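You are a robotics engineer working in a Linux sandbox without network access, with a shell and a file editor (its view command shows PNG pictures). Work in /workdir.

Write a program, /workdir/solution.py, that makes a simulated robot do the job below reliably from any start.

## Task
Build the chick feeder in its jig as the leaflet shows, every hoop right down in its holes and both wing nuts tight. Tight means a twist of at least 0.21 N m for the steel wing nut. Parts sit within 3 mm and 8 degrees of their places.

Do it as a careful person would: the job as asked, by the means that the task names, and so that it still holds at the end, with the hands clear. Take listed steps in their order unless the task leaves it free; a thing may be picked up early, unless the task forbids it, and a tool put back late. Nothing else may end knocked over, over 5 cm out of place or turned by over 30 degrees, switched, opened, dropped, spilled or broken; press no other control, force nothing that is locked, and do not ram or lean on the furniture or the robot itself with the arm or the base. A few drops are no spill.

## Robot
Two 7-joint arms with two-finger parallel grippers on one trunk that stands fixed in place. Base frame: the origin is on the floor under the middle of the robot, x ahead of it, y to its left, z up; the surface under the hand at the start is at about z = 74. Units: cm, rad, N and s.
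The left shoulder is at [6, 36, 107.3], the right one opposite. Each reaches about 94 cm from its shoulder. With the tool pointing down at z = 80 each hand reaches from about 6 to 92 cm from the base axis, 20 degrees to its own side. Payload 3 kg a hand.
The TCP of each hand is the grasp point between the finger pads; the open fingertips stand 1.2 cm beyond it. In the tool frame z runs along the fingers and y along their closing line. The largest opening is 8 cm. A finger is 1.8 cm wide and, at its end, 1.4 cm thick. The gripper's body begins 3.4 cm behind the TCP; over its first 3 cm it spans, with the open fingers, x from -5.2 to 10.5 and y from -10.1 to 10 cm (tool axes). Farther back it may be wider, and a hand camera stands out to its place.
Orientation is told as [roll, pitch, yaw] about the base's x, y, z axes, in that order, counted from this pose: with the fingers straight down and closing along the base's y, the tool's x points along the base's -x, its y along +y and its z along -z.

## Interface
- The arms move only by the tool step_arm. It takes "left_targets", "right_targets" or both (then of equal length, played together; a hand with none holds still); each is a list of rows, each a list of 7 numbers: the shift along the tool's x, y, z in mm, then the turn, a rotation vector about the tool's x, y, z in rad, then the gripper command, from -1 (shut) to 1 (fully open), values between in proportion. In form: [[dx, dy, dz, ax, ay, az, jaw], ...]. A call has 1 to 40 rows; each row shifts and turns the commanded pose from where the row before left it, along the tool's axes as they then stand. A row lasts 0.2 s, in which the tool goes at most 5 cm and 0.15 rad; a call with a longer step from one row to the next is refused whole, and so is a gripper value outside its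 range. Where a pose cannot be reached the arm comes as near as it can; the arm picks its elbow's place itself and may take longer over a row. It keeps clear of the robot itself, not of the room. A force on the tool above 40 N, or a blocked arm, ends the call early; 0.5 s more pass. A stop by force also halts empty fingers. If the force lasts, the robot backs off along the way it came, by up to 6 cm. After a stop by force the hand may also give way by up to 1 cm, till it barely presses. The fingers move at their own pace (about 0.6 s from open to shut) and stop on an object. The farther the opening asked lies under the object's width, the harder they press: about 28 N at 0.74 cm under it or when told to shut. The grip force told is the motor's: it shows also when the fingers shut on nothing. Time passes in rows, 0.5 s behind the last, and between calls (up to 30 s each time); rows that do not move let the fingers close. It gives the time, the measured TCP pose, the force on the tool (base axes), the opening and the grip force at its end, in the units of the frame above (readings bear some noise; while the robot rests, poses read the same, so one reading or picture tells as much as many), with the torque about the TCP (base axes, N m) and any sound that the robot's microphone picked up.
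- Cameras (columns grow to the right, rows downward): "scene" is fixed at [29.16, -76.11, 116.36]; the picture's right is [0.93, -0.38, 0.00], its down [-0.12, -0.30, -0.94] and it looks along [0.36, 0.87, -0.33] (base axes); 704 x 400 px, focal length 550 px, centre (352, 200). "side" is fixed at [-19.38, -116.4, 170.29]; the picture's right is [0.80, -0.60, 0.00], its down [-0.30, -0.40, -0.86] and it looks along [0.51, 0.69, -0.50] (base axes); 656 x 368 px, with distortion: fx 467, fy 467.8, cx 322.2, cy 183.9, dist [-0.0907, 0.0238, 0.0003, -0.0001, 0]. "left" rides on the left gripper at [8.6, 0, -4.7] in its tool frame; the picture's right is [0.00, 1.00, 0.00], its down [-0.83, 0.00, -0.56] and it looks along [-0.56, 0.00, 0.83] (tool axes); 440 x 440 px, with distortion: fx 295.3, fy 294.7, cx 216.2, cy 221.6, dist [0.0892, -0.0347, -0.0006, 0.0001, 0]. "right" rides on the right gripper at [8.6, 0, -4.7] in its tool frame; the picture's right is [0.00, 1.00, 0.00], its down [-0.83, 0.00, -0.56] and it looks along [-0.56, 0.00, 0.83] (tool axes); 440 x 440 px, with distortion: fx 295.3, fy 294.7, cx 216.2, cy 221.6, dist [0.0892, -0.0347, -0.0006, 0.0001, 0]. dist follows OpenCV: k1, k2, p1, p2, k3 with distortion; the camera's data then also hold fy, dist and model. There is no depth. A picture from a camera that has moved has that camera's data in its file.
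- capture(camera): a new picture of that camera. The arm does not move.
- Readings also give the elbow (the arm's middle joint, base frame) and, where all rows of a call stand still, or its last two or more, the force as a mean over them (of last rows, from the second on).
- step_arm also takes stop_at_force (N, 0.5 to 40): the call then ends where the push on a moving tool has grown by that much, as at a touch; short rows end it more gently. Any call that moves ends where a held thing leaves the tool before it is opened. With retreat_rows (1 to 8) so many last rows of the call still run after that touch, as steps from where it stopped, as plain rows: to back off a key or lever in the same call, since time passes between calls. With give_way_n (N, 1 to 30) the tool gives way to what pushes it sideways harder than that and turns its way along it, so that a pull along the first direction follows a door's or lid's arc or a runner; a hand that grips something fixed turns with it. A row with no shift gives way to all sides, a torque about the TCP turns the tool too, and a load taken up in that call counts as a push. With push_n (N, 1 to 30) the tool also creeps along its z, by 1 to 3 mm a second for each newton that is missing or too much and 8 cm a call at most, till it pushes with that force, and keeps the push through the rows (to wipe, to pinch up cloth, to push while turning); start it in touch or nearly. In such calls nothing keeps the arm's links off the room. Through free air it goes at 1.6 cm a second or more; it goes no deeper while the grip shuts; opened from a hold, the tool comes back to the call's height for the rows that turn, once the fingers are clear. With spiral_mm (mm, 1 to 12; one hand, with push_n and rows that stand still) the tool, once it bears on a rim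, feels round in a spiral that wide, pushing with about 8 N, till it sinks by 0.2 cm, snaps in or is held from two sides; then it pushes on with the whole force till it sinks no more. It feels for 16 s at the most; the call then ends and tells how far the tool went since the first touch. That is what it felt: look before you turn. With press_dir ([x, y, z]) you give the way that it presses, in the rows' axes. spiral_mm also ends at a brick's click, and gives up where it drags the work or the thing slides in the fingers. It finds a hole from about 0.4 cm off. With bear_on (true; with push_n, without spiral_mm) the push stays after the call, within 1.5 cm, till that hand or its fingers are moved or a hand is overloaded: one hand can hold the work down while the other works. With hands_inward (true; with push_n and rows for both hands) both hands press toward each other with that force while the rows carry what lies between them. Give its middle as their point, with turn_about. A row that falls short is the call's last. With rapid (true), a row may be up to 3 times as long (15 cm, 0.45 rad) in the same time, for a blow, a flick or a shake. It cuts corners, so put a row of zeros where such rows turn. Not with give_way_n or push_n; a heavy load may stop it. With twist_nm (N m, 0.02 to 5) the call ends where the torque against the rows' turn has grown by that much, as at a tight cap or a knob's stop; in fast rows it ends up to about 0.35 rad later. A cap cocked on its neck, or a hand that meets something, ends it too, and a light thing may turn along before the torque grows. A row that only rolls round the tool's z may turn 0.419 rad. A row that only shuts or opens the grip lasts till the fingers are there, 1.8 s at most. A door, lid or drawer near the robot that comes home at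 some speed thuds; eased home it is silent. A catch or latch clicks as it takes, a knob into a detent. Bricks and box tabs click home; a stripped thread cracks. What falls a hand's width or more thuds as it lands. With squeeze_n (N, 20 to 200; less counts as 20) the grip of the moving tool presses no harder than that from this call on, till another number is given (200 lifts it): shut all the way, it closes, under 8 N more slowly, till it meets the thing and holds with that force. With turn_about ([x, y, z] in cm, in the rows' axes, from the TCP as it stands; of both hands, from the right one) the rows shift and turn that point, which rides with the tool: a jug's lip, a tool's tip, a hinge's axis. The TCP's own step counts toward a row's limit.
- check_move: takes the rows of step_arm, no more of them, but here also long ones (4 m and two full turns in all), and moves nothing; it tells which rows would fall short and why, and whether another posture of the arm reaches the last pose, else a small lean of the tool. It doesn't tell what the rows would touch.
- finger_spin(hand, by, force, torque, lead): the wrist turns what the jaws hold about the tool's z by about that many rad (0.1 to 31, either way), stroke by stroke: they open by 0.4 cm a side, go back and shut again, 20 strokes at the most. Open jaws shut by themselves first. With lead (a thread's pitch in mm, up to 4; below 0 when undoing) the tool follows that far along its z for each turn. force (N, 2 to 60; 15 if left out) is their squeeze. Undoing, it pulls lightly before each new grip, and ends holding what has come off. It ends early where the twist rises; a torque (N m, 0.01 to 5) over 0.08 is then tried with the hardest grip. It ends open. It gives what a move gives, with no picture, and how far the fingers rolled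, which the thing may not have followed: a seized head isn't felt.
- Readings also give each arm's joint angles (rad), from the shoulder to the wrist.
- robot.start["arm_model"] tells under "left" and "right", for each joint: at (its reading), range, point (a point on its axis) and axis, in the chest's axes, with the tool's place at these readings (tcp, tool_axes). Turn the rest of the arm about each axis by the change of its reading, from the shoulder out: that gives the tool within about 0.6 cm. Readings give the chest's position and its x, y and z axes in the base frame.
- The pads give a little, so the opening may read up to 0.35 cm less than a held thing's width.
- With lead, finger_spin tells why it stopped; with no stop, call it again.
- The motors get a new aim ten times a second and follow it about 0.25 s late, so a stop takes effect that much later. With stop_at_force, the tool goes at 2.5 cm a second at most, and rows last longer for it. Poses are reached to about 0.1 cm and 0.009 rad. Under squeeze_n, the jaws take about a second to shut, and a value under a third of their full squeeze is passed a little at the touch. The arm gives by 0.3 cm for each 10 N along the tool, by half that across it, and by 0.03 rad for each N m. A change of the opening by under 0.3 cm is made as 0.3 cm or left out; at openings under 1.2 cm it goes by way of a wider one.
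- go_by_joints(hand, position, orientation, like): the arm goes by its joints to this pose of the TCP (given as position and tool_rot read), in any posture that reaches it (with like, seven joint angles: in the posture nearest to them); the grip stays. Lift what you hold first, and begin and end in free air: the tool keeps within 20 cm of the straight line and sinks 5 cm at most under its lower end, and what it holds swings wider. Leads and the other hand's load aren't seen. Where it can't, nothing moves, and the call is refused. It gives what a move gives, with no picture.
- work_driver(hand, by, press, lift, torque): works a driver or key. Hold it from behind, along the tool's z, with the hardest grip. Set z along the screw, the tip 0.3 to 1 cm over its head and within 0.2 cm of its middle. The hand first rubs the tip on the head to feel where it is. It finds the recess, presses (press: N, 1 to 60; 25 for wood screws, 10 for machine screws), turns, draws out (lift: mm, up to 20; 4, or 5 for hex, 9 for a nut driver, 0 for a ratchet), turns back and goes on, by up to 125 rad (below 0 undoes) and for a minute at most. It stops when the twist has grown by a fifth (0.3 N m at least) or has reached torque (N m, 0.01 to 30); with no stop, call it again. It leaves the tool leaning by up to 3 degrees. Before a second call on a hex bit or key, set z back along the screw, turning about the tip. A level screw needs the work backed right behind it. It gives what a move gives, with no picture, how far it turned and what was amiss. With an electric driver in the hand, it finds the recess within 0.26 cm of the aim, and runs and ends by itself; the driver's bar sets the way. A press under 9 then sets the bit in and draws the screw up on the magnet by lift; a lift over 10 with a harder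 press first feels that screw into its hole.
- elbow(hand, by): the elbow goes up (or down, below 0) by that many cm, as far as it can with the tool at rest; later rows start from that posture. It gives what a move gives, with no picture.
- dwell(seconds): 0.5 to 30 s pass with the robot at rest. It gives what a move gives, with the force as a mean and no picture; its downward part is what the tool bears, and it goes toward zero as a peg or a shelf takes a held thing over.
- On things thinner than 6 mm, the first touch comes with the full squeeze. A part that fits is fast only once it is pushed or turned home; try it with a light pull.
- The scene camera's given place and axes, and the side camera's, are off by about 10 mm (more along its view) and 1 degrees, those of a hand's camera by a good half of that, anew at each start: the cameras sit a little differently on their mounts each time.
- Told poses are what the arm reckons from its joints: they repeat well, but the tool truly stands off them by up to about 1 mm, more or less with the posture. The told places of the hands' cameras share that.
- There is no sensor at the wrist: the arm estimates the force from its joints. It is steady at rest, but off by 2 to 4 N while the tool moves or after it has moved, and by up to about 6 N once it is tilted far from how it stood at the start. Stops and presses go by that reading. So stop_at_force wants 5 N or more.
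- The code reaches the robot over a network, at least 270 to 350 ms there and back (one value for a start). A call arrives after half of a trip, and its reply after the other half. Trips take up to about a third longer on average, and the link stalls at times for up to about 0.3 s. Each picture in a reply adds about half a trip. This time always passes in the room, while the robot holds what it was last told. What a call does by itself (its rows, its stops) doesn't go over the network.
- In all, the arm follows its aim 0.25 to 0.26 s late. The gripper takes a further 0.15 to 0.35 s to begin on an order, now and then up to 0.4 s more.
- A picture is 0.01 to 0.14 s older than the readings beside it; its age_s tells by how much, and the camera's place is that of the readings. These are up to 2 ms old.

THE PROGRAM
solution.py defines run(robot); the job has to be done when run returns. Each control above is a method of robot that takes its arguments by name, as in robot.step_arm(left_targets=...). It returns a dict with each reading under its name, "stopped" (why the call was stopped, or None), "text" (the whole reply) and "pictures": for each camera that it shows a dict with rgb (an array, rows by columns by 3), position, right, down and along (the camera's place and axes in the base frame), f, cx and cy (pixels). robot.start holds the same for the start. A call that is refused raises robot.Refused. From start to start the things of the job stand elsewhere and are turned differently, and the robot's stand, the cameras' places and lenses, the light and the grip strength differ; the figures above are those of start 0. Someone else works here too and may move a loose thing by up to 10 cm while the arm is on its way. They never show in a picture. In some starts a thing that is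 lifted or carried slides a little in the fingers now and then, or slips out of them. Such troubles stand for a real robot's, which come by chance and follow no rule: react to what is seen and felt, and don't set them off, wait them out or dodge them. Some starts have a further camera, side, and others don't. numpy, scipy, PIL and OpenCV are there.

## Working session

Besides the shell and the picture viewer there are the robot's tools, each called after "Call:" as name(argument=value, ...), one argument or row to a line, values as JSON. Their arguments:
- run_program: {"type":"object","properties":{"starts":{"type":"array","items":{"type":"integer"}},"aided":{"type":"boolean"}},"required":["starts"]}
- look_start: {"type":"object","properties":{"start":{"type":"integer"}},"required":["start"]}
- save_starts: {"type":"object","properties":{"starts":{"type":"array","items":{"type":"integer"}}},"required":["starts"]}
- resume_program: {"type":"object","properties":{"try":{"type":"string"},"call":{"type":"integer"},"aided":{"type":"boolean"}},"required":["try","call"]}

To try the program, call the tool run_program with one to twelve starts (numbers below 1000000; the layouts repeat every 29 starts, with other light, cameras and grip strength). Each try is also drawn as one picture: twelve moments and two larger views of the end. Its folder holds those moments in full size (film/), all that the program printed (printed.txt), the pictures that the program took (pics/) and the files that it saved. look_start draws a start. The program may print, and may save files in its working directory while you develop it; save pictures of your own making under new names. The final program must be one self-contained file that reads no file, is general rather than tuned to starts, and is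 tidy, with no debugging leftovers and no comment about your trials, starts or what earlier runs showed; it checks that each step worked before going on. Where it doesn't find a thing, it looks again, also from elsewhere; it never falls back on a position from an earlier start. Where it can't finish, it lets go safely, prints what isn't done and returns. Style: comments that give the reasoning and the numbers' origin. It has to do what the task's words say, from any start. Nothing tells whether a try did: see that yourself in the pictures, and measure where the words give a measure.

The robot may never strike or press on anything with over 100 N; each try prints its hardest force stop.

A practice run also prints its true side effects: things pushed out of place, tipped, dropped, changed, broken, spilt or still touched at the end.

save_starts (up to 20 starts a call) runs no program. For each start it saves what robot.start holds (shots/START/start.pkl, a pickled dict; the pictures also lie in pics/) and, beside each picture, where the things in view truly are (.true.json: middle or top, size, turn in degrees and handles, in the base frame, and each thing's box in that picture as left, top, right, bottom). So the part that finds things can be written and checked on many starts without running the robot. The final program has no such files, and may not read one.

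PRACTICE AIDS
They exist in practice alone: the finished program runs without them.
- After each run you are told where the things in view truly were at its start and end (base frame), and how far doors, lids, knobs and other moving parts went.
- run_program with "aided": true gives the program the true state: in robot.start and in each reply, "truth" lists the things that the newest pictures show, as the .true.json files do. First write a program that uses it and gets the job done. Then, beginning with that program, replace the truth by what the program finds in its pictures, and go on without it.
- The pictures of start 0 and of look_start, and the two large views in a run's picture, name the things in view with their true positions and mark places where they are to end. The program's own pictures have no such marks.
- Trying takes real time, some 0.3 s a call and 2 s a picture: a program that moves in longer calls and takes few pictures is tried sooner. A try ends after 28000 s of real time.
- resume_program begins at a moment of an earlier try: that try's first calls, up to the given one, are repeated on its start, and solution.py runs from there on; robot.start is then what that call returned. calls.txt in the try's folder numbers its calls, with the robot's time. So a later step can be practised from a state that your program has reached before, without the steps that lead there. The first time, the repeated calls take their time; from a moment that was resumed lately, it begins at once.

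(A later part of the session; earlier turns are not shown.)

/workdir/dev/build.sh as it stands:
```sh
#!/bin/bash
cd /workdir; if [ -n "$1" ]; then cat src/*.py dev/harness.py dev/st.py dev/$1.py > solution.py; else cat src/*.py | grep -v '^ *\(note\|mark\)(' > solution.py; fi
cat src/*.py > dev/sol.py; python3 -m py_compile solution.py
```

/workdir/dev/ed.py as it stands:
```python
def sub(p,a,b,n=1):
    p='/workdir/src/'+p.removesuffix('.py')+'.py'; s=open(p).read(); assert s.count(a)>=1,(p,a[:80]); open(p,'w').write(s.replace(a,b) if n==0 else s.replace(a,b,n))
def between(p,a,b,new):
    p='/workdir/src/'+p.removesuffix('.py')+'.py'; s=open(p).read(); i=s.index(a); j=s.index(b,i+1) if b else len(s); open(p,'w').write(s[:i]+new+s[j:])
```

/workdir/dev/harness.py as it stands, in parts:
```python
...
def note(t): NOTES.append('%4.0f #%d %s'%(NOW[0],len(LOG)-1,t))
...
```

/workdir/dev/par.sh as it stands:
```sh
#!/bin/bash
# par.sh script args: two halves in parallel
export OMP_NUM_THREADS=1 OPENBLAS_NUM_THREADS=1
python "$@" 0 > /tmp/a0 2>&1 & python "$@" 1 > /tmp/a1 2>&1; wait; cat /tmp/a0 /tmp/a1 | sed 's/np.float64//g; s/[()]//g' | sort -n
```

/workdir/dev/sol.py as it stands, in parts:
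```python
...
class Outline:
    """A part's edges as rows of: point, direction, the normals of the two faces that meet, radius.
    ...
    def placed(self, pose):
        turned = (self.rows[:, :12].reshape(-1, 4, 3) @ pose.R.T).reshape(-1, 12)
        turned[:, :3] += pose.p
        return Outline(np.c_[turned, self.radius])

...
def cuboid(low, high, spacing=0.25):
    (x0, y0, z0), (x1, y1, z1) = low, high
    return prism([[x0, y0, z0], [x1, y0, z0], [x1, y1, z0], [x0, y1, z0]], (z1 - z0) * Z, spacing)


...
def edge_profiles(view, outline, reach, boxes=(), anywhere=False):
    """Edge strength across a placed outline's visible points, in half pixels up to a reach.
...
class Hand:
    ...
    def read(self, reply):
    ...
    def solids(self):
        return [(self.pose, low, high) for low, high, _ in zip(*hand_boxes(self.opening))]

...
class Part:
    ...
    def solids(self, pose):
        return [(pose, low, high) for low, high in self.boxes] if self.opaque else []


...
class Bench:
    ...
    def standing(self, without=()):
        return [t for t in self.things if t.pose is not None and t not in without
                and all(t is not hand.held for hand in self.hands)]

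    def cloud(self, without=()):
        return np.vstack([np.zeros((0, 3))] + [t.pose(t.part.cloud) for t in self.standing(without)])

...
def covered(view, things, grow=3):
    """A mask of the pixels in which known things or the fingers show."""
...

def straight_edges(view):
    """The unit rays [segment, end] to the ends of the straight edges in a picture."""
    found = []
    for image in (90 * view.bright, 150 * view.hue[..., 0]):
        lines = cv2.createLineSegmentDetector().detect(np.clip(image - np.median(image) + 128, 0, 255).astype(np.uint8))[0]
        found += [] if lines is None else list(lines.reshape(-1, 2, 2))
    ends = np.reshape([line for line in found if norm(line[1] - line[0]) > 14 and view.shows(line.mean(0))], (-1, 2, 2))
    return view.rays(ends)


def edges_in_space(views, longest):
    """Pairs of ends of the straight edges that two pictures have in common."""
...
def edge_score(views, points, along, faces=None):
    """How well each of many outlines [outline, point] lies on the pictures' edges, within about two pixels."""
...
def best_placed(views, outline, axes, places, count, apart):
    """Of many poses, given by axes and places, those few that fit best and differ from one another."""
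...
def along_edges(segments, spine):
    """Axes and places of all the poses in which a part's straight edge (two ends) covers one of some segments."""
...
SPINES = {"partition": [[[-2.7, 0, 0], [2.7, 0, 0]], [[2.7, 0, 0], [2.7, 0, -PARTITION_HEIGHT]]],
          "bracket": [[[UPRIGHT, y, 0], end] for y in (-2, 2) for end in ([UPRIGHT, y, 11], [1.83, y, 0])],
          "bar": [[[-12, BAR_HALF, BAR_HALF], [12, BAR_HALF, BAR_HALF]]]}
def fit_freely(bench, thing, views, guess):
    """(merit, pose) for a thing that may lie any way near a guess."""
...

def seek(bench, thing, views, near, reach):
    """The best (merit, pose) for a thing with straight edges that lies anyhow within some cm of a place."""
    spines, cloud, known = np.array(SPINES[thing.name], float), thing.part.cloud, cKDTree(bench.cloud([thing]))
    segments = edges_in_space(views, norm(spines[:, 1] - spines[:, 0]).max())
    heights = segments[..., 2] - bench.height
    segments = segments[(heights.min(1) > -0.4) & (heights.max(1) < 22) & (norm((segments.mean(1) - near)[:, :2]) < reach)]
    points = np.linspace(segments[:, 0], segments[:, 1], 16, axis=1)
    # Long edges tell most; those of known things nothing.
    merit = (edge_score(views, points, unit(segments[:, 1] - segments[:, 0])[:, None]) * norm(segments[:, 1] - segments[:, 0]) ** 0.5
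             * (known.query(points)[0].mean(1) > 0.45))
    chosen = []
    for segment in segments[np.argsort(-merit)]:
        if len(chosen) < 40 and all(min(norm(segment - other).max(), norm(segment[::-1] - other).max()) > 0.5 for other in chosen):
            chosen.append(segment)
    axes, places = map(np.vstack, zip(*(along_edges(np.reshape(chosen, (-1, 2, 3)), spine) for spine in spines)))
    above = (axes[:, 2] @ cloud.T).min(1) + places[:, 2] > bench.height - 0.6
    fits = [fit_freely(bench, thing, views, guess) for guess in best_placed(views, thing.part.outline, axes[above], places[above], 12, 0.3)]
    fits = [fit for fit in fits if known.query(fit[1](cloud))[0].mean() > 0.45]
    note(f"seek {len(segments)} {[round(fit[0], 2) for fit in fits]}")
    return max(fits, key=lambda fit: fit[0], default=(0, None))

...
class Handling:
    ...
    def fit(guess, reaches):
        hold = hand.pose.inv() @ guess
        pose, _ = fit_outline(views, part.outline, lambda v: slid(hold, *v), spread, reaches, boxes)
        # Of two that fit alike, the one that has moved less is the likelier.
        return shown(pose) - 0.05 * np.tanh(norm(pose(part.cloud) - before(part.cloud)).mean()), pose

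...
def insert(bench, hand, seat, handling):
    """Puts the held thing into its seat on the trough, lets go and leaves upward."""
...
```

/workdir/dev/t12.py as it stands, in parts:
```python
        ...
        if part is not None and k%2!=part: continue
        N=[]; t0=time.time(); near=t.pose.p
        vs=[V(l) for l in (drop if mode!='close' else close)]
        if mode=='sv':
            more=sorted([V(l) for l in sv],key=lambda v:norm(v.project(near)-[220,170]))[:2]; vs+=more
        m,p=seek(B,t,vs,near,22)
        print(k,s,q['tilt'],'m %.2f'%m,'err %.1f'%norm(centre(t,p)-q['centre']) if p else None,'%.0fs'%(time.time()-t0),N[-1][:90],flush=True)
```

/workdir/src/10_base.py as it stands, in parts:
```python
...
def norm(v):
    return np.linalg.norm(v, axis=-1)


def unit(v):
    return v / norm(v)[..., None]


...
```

View /workdir/dev/a.png

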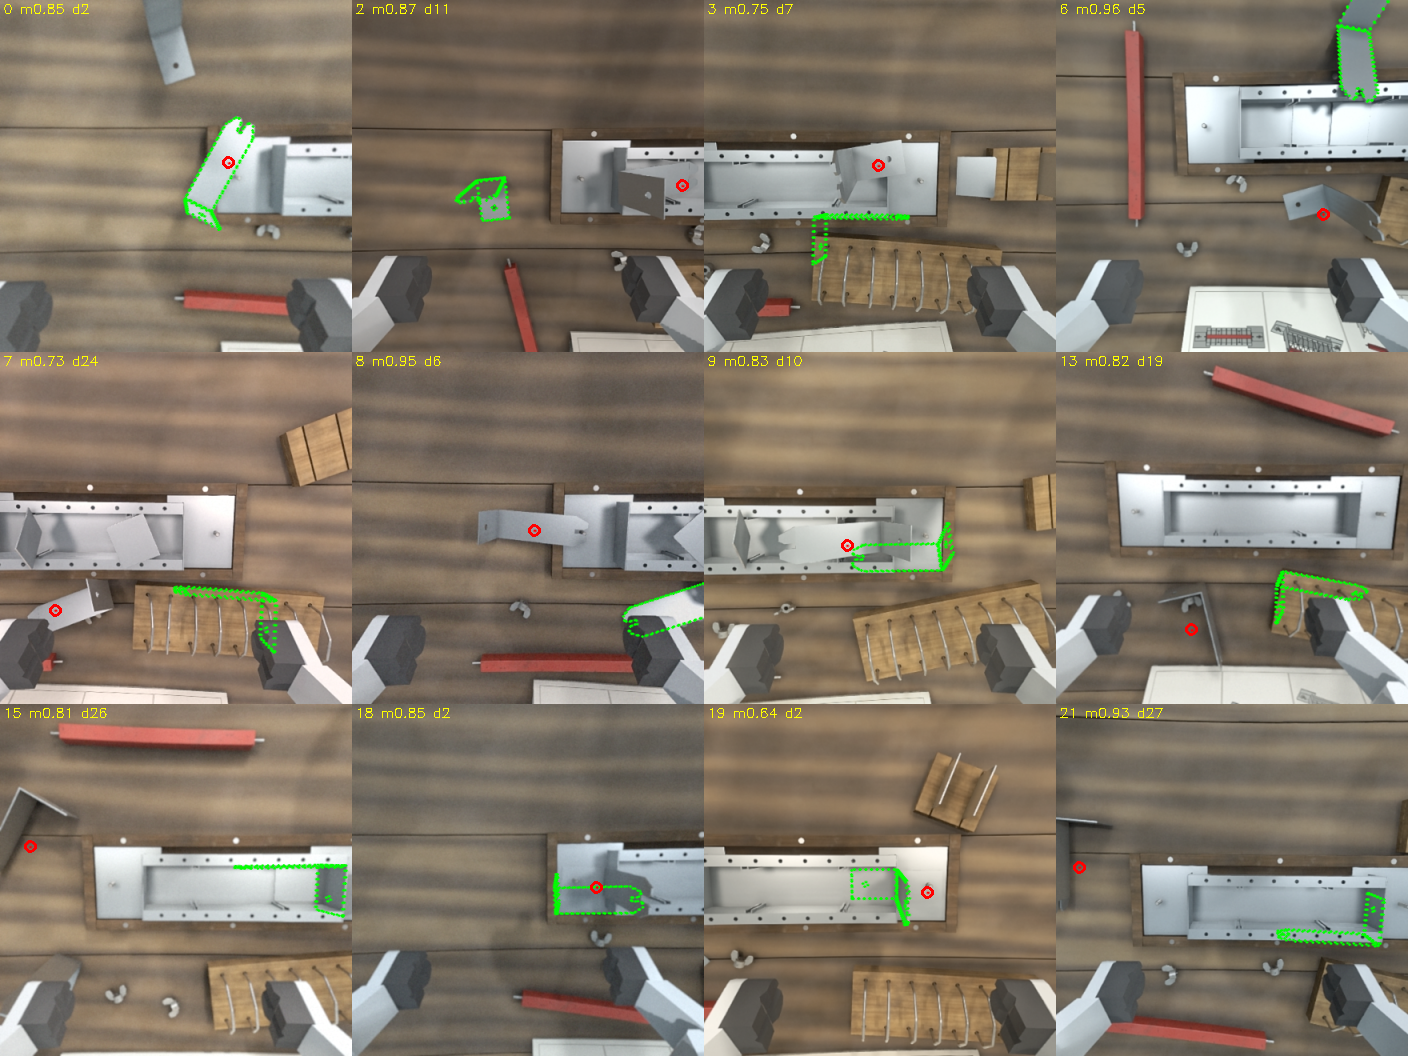

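```bash
cd /workdir/dev && cat > /tmp/p3.py <<'E'
import sys; sys.path.insert(0,'/workdir/dev')
from ed import *
sub('57_lost','def straight_edges(view):','''def without_known(bench, thing, view):
    """A copy of a picture in which the edges of all other known things are wiped out."""
    blockers, others = bench.blockers([thing]), bench.standing([thing])
    wiped = covered(view, [t for t in others if t.name == "leaflet"], 1).astype(np.uint8)
    for other in others:
        edges = Outline(other.part.outline, *(cuboid(low, high, 0.12) for _, low, high in other.part.solids(other.pose)))
        for pixel in edge_profiles(view, edges.placed(other.pose), 1, blockers)[1]:
            cv2.circle(wiped, tuple(np.round(pixel).astype(int)), 3, 1, -1)
    view = copy.copy(view)
    view.gradients = [g * (1 - wiped[..., None]) for g in view.gradients]
    return view


def straight_edges(view):''')
between('57_lost','def seek(',None,'''def seek(bench, thing, views, near, reach):
    """The best (merit, pose) for a thing with straight edges that lies anyhow within some cm of a place."""
    spines, views = np.array(SPINES[thing.name], float), [without_known(bench, thing, view) for view in views]
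    segments = edges_in_space(views, norm(spines[:, 1] - spines[:, 0]).max())
    heights = segments[..., 2] - bench.height
    segments = segments[(heights.min(1) > -0.4) & (heights.max(1) < 22) & (norm((segments.mean(1) - near)[:, :2]) < reach)]
    ways, chosen = segments[:, 1] - segments[:, 0], []
    merit = edge_score(views, np.linspace(segments[:, 0], segments[:, 1], 16, axis=1), unit(ways)[:, None]) * norm(ways) ** 0.5
    for segment in segments[np.argsort(-merit)]:
        if len(chosen) < 60 and all(min(norm(segment - other).max(), norm(segment[::-1] - other).max()) > 0.5 for other in chosen):
            chosen.append(segment)
    axes, places = map(np.vstack, zip(*(along_edges(np.reshape(chosen, (-1, 2, 3)), spine) for spine in spines)))
    above = (axes[:, 2] @ thing.part.cloud[::7].T).min(1) + places[:, 2] > bench.height - 0.6
    fits = [fit_freely(bench, thing, views, guess) for guess in best_placed(views, thing.part.outline, axes[above], places[above], 16, 0.4)]
    note(f"seek {len(segments)} {[round(fit[0], 2) for fit in fits]}")
    return max(fits, key=lambda fit: fit[0], default=(0, None))
''')
E
python /tmp/p3.py; ./build.sh e20
cat > /tmp/p4.py <<'E'
s=open('/workdir/dev/t12.py').read()
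s=s.replace("near=t.pose.p\n","near=np.array(q['centre'])+[4,-5,0]\n").replace("m,p=seek(B,t,vs,near,22)","m,p=seek(B,t,vs,near,16)").replace("vs+=more","vs+=more\n        B.things=[u for u in B.things if not u.name.startswith('lost')]")
open('/workdir/dev/t12.py','w').write(s)
E
python /tmp/p4.py; ./par.sh t12.py bracket sv;  ./par.sh t12.py bracket close
```

```text
0 0 90 m 0.64 err 1.6 7s seek 334 [0.64, 0.64, 0.59, 0.64, 0.62, 0.63, 0.64, 0.52, 0.55, 0.54, 0.57, 0.49, 0.49, 0.
1 1 0 m 0.88 err 0.1 8s seek 174 [0.88, 0.88, 0.87, 0.65, 0.88, 0.51, 0.43, 0.51, 0.56, 0.65, 0.61, 0.61, 0.47, 0.
2 1 109 m 0.88 err 22.7 9s seek 816 [0.65, 0.88, 0.65, 0.52, 0.65, 0.39, 0.88, 0.74, 0.38, 0.64, 0.5, 0.52, 0.41, 0.4
3 2 0 m 0.52 err 23.2 8s seek 655 [0.47, 0.36, 0.45, 0.26, 0.44, 0.49, 0.32, 0.24, 0.31, 0.48, 0.26, 0.31, 0.33, 0.
4 2 0 m 0.90 err 0.1 8s seek 162 [0.9, 0.7, 0.9, 0.9, 0.65, 0.65, 0.53, 0.65, 0.53, 0.58, 0.65, 0.64, 0.51, 0.51, 
5 3 55 m 0.78 err 0.1 4s seek 122 [0.78, 0.78, 0.78, 0.58, 0.5, 0.48, 0.46, 0.47, 0.52, 0.78, 0.5, 0.49, 0.54, 0.46
6 3 0 m 0.87 err 0.2 5s seek 86 [0.87, 0.87, 0.7, 0.65, 0.66, 0.62, 0.66, 0.65, 0.57, 0.55, 0.65, 0.62, 0.51, 0.57
7 4 90 m 0.67 err 2.7 9s seek 82 [0.59, 0.61, 0.56, 0.67, 0.58, 0.57, 0.6, 0.5, 0.55, 0.29, 0.59, 0.45, 0.46, 0.56,
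8 4 74 m 0.81 err 0.1 5s seek 486 [0.81, 0.81, 0.81, 0.81, 0.81, 0.81, 0.61, 0.81, 0.81, 0.81, 0.81, 0.55, 0.63, 0.
9 6 57 m 0.65 err 5.4 9s seek 280 [0.63, 0.64, 0.63, 0.51, 0.65, 0.46, 0.63, 0.64, 0.63, 0.63, 0.63, 0.37, 0.41, 0.
10 6 90 m 0.82 err 0.1 8s seek 509 [0.82, 0.81, 0.82, 0.74, 0.69, 0.58, 0.75, 0.45, 0.81, 0.57, 0.49, 0.59, 0.59, 0.
11 8 77 m 0.83 err 0.1 7s seek 1789 [0.82, 0.82, 0.82, 0.82, 0.82, 0.64, 0.6, 0.83, 0.59, 0.63, 0.83, 0.57, 0.64, 0.
12 8 90 m 0.82 err 0.6 6s seek 404 [0.82, 0.78, 0.79, 0.79, 0.79, 0.79, 0.79, 0.74, 0.75, 0.65, 0.77, 0.63, 0.77, 0.
13 9 90 m 0.59 err 0.1 7s seek 195 [0.59, 0.57, 0.55, 0.59, 0.56, 0.52, 0.51, 0.46, 0.51, 0.59, 0.56, 0.53, 0.49, 0.
14 9 0 m 0.84 err 0.2 8s seek 93 [0.84, 0.84, 0.84, 0.56, 0.56, 0.84, 0.69, 0.7, 0.63, 0.84, 0.51, 0.44, 0.54, 0.56
15 10 90 m 0.88 err 0.2 7s seek 134 [0.88, 0.83, 0.81, 0.64, 0.78, 0.74, 0.76, 0.69, 0.61, 0.54, 0.51, 0.67, 0.54, 0.
16 10 90 m 0.80 err 0.3 7s seek 356 [0.79, 0.79, 0.79, 0.78, 0.74, 0.74, 0.59, 0.78, 0.8, 0.64, 0.79, 0.58, 0.56, 0.6
17 12 67 m 0.70 err 0.3 9s seek 931 [0.69, 0.69, 0.69, 0.68, 0.64, 0.69, 0.67, 0.69, 0.7, 0.69, 0.69, 0.6, 0.59, 0.69
18 12 0 m 0.57 err 13.3 9s seek 338 [0.46, 0.57, 0.54, 0.41, 0.42, 0.43, 0.46, 0.55, 0.44, 0.47, 0.53, 0.57, 0.48, 0.
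19 13 0 m 0.61 err 13.9 8s seek 718 [0.54, 0.57, 0.51, 0.54, 0.61, 0.38, 0.53, 0.54, 0.53, 0.53, 0.58, 0.48, 0.5, 0.5
20 13 90 m 0.67 err 0.1 6s seek 332 [0.67, 0.67, 0.61, 0.67, 0.64, 0.63, 0.52, 0.65, 0.57, 0.57, 0.51, 0.52, 0.56, 0.
21 15 90 m 0.94 err 0.1 7s seek 88 [0.94, 0.92, 0.8, 0.65, 0.83, 0.91, 0.89, 0.86, 0.93, 0.66, 0.66, 0.71, 0.68, 0.89
22 15 99 m 0.88 err 16.4 6s seek 723 [0.76, 0.88, 0.76, 0.88, 0.82, 0.76, 0.88, 0.73, 0.64, 0.84, 0.75, 0.54, 0.5, 0.8
0 0 90 m 0.50 err 1.2 6s seek 383 [0.5, 0.48, 0.43, 0.47, 0.45, 0.37, 0.38, 0.41, 0.41, 0.37, 0.44, 0.42, 0.38, 0.4
1 1 0 m 0.82 err 0.1 7s seek 293 [0.82, 0.68, 0.5, 0.69, 0.48, 0.82, 0.51, 0.82, 0.55, 0.43, 0.45, 0.51, 0.55, 0.5
2 1 109 m 0.66 err 0.1 7s seek 1108 [0.66, 0.48, 0.41, 0.51, 0.54, 0.5, 0.47, 0.47, 0.44, 0.66, 0.37, 0.44, 0.46, 0.
3 2 0 m 0.54 err 0.1 7s seek 1529 [0.54, 0.54, 0.41, 0.39, 0.48, 0.32, 0.36, 0.47, 0.35, 0.54, 0.41, 0.41, 0.31, 0
4 2 0 m 0.91 err 0.1 6s seek 199 [0.91, 0.91, 0.68, 0.91, 0.91, 0.54, 0.91, 0.66, 0.62, 0.53, 0.54, 0.55, 0.88, 0.
5 3 55 m 0.78 err 0.1 6s seek 917 [0.78, 0.78, 0.73, 0.49, 0.49, 0.53, 0.57, 0.49, 0.78, 0.43, 0.39, 0.49, 0.46, 0.
6 3 0 m 0.87 err 0.1 6s seek 780 [0.87, 0.87, 0.7, 0.7, 0.64, 0.5, 0.57, 0.65, 0.53, 0.53, 0.58, 0.53, 0.87, 0.87,
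7 4 90 m 0.84 err 0.1 6s seek 735 [0.84, 0.84, 0.84, 0.84, 0.84, 0.84, 0.61, 0.8, 0.6, 0.5, 0.73, 0.61, 0.62, 0.51,
8 4 74 m 0.85 err 0.1 6s seek 507 [0.85, 0.85, 0.85, 0.85, 0.85, 0.58, 0.85, 0.85, 0.85, 0.46, 0.63, 0.49, 0.6, 0.5
9 6 57 m 0.57 err 0.1 6s seek 1084 [0.57, 0.57, 0.42, 0.43, 0.47, 0.38, 0.37, 0.46, 0.41, 0.48, 0.57, 0.52, 0.47, 0
10 6 90 m 0.81 err 0.0 7s seek 482 [0.81, 0.59, 0.81, 0.45, 0.45, 0.81, 0.47, 0.44, 0.46, 0.57, 0.6, 0.41, 0.55, 0.3
11 8 77 m 0.85 err 0.1 6s seek 1757 [0.84, 0.84, 0.83, 0.85, 0.68, 0.57, 0.49, 0.5, 0.52, 0.51, 0.52, 0.45, 0.51, 0.
12 8 90 m 0.86 err 0.1 7s seek 270 [0.86, 0.86, 0.86, 0.76, 0.75, 0.72, 0.55, 0.57, 0.47, 0.55, 0.75, 0.52, 0.54, 0.
13 9 90 m 0.75 err 0.1 6s seek 507 [0.75, 0.74, 0.62, 0.59, 0.73, 0.75, 0.6, 0.56, 0.54, 0.68, 0.64, 0.55, 0.53, 0.5
14 9 0 m 0.86 err 0.1 7s seek 210 [0.86, 0.69, 0.86, 0.68, 0.57, 0.62, 0.57, 0.73, 0.49, 0.47, 0.83, 0.55, 0.52, 0.
15 10 90 m 0.85 err 0.1 5s seek 416 [0.85, 0.84, 0.82, 0.64, 0.57, 0.64, 0.6, 0.67, 0.57, 0.55, 0.48, 0.52, 0.5, 0.54
16 10 90 m 0.87 err 9.5 5s seek 460 [0.76, 0.76, 0.84, 0.87, 0.76, 0.65, 0.64, 0.75, 0.75, 0.53, 0.56, 0.6, 0.68, 0.7
17 12 67 m 0.64 err 0.2 6s seek 980 [0.64, 0.51, 0.46, 0.64, 0.63, 0.36, 0.64, 0.4, 0.38, 0.35, 0.52, 0.46, 0.45, 0.6
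18 12 0 m 0.55 err 13.3 7s seek 387 [0.44, 0.55, 0.45, 0.44, 0.52, 0.45, 0.39, 0.41, 0.49, 0.47, 0.49, 0.38, 0.39, 0.
19 13 0 m 0.60 err 9.9 7s seek 1264 [0.56, 0.56, 0.58, 0.6, 0.59, 0.53, 0.56, 0.52, 0.57, 0.47, 0.55, 0.52, 0.59, 0.
20 13 90 m 0.69 err 0.2 5s seek 428 [0.69, 0.69, 0.56, 0.49, 0.43, 0.68, 0.55, 0.56, 0.64, 0.47, 0.59, 0.58, 0.43, 0.
21 15 90 m 0.88 err 0.1 6s seek 486 [0.88, 0.66, 0.66, 0.67, 0.6, 0.77, 0.57, 0.58, 0.64, 0.54, 0.84, 0.54, 0.55, 0.5
22 15 99 m 0.82 err 16.3 6s seek 618 [0.73, 0.73, 0.73, 0.73, 0.46, 0.82, 0.72, 0.65, 0.73, 0.5, 0.82, 0.42, 0.81, 0.4
```

```bash
cd /workdir; wc -l src/*.py solution.py; cat dev/build.sh; cat dev/e20.py; cat dev/harness.py | head -80
```

```text
   121 src/10_base.py
   131 src/20_view.py
   144 src/25_edges.py
   158 src/30_hand.py
   143 src/35_parts.py
   129 src/40_trough.py
   131 src/50_bench.py
   219 src/55_search.py
   118 src/57_lost.py
   545 src/60_handle.py
   252 src/70_nuts.py
    99 src/90_run.py
  2280 solution.py
  4470 total
#!/bin/bash
cd /workdir; if [ -n "$1" ]; then cat src/*.py dev/harness.py dev/st.py dev/$1.py > solution.py; else cat src/*.py | grep -v '^ *\(note\|mark\)(' > solution.py; fi
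cat src/*.py > dev/sol.py; python3 -m py_compile solution.py
# the real job, from the start or from a restored state
BB=[None]; DEPTH=[0]; SKIP=[0,99]
_persist=persist
def dev_persist(B,step):
    BB[0]=B
    if DEPTH[0]==0:
        SKIP[0]-=1
        if SKIP[0]>=0: return
        SKIP[1]-=1
        if SKIP[1]<0: raise Trouble('enough')
    DEPTH[0]+=1
    try: return _persist(B,step)
    finally: DEPTH[0]-=1
_find_again=find_again
def dev_find_again(B,t):
    mark(B,'mishap:%d'%(B.things.index(t) if t in B.things else -1)); print('  at',np.round(t.pose.p,1),'t',NOW[0]); return _find_again(B,t)
def main(robot):
    global persist,Bench,find_again
    persist=dev_persist; find_again=dev_find_again
    if robot.start['time_s']>1:
        S=min(STATES,key=lambda S:abs(S['t']-robot.start['time_s'])); B=restore(robot,S); Bench=lambda r:B
        n=sum(t.seat is not None for t in B.things)-1
        SKIP[0]=(2+n if n or all(t.part is NUT for t in B.things if t.name=='nut') else 1); SKIP[1]=S['n']
        if S['label'].startswith('mishap:'):
            try: _find_again(B,B.things[int(S['label'][7:])])
            except Trouble as e: print(e); return
    job(robot)
    B=BB[0]
    B.left.look(); print([t['tilt'] for t in truths(B.left,'hoop')], NOW[0])


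# ---- dev harness
import pickle, time
np.set_printoptions(suppress=True,precision=3,linewidth=200)
LOG=[]; TAG=['']
_look=Hand.look
def _logged(s,at=None):
    r=s.robot.capture(camera=s.side); pic=r['pictures'][s.side]
    import sys
    LOG.append(dict(tag=TAG[0] or sys._getframe(1).f_code.co_name,side=s.side,pic=pic,p=s.pose.p,R=s.pose.R,q=s.joints,open=s.opening,truth=r.get('truth'),mount=s.mount.copy(),hues=s.hues,aim=(s.aim.p,s.aim.R),hold=s.held and (s.held.name,s.hold.p,s.hold.R),t=s.reply['time_s'],trough=None if s.trough is None else (s.trough.p,s.trough.R)))
    s.truth=r.get('truth')
    LOG[-1]['at']=at and (at.pose.p,at.pose.R,at.opening)
    return View(pic,s.mount,s.opening,s.hues,(at or s).solids())
Hand.look=_logged
def show(s,tag=''):
    print(tag,s.side[0],'t%.0f'%s.reply['time_s'],s.pose.p,np.round(np.degrees(s.reply[s.side+'_tool_rot']),1),'F',s.force,'M',s.moment,'op',s.opening,(s.reply['stopped'] or '')[:90])
def dump(): pickle.dump(LOG,open('log.pkl','wb'))
job=run
def run(robot):
    try: main(robot)
    finally: dump()

NOTES=[]; NOW=[0]; TRACE=[]
_read=Hand.read
def _rd(s,reply):
    _read(s,reply); NOW[0]=reply['time_s']
    import sys
    f=sys._getframe(2); who=[]
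    while f and len(who)<4: who.append(f.f_code.co_name); f=f.f_back
    TRACE.append('%6.1f %s %s %s o%.2f F%s M%s %s'%(NOW[0],s.side[0],s.pose.p,np.round(np.degrees(reply[s.side+'_tool_rot']),1),s.opening,s.force,s.moment,'<'.join(who)))
    if reply.get('stopped'): note('STOP '+reply['stopped'][:110]+' %s F%s'%(s.pose.p,s.force))
Hand.read=_rd
def note(t): NOTES.append('%4.0f #%d %s'%(NOW[0],len(LOG)-1,t))
_dump=dump
def dump():
    _dump(); open('notes.txt','w').write('\n'.join(NOTES)+'\n'); open('trace.txt','w').write('\n'.join(TRACE)+'\n')

# ---- checkpoints for resume_program
MARKS=[]
def _pp(P): return None if P is None else (P.p.tolist(),P.R.tolist())
def _pq(P): return None if P is None else Pose(*P)
def _pname(part): return next(k for k,v in globals().items() if v is part)
def mark(B,label):
    T=B.things; ix=lambda t: None if t is None or t not in T else T.index(t)
    MARKS.append(dict(label=label,t=NOW[0],height=B.height,things=[(t.name,_pname(t.part),_pp(t.pose),ix(t.holder),_pp(t.seat),getattr(t,'tight',False)) for t in T],
      hands=[dict(mount=h.mount.tolist(),trough=_pp(h.trough),hues=None if h.hues is None else [x.tolist() for x in h.hues],aim=_pp(h.aim),jaw=h.jaw,held=ix(h.held),hold=_pp(h.hold)) for h in B.hands]))
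def restore(robot,S):
    B=Bench(robot); B.height=S['height']
    for n,p,P,_,seat,tight in S['things']: t=B.add(n,globals()[p],_pq(P)); t.seat=_pq(seat); t.tight=tight
    for t,row in zip(B.things,S['things']): t.holder=None if row[3] is None else B.things[row[3]]
    B.trough=next(t for t in B.things if t.name=='trough')
    for h,d in zip(B.hands,S['hands']):
        h.mount=np.array(d['mount']); h.trough=_pq(d['trough']); h.hues=[np.array(x) for x in d['hues']]; h.aim=_pq(d['aim']); h.jaw=d['jaw']
        h.held=None if d['held'] is None else B.things[d['held']]; h.hold=_pq(d['hold'])
    return B
_dump2=dump
def dump():
    _dump2(); pickle.dump(MARKS,open('marks.pkl','wb'))
def truths(h,name): return [t for t in (h.truth or []) if name in t['name']]
```

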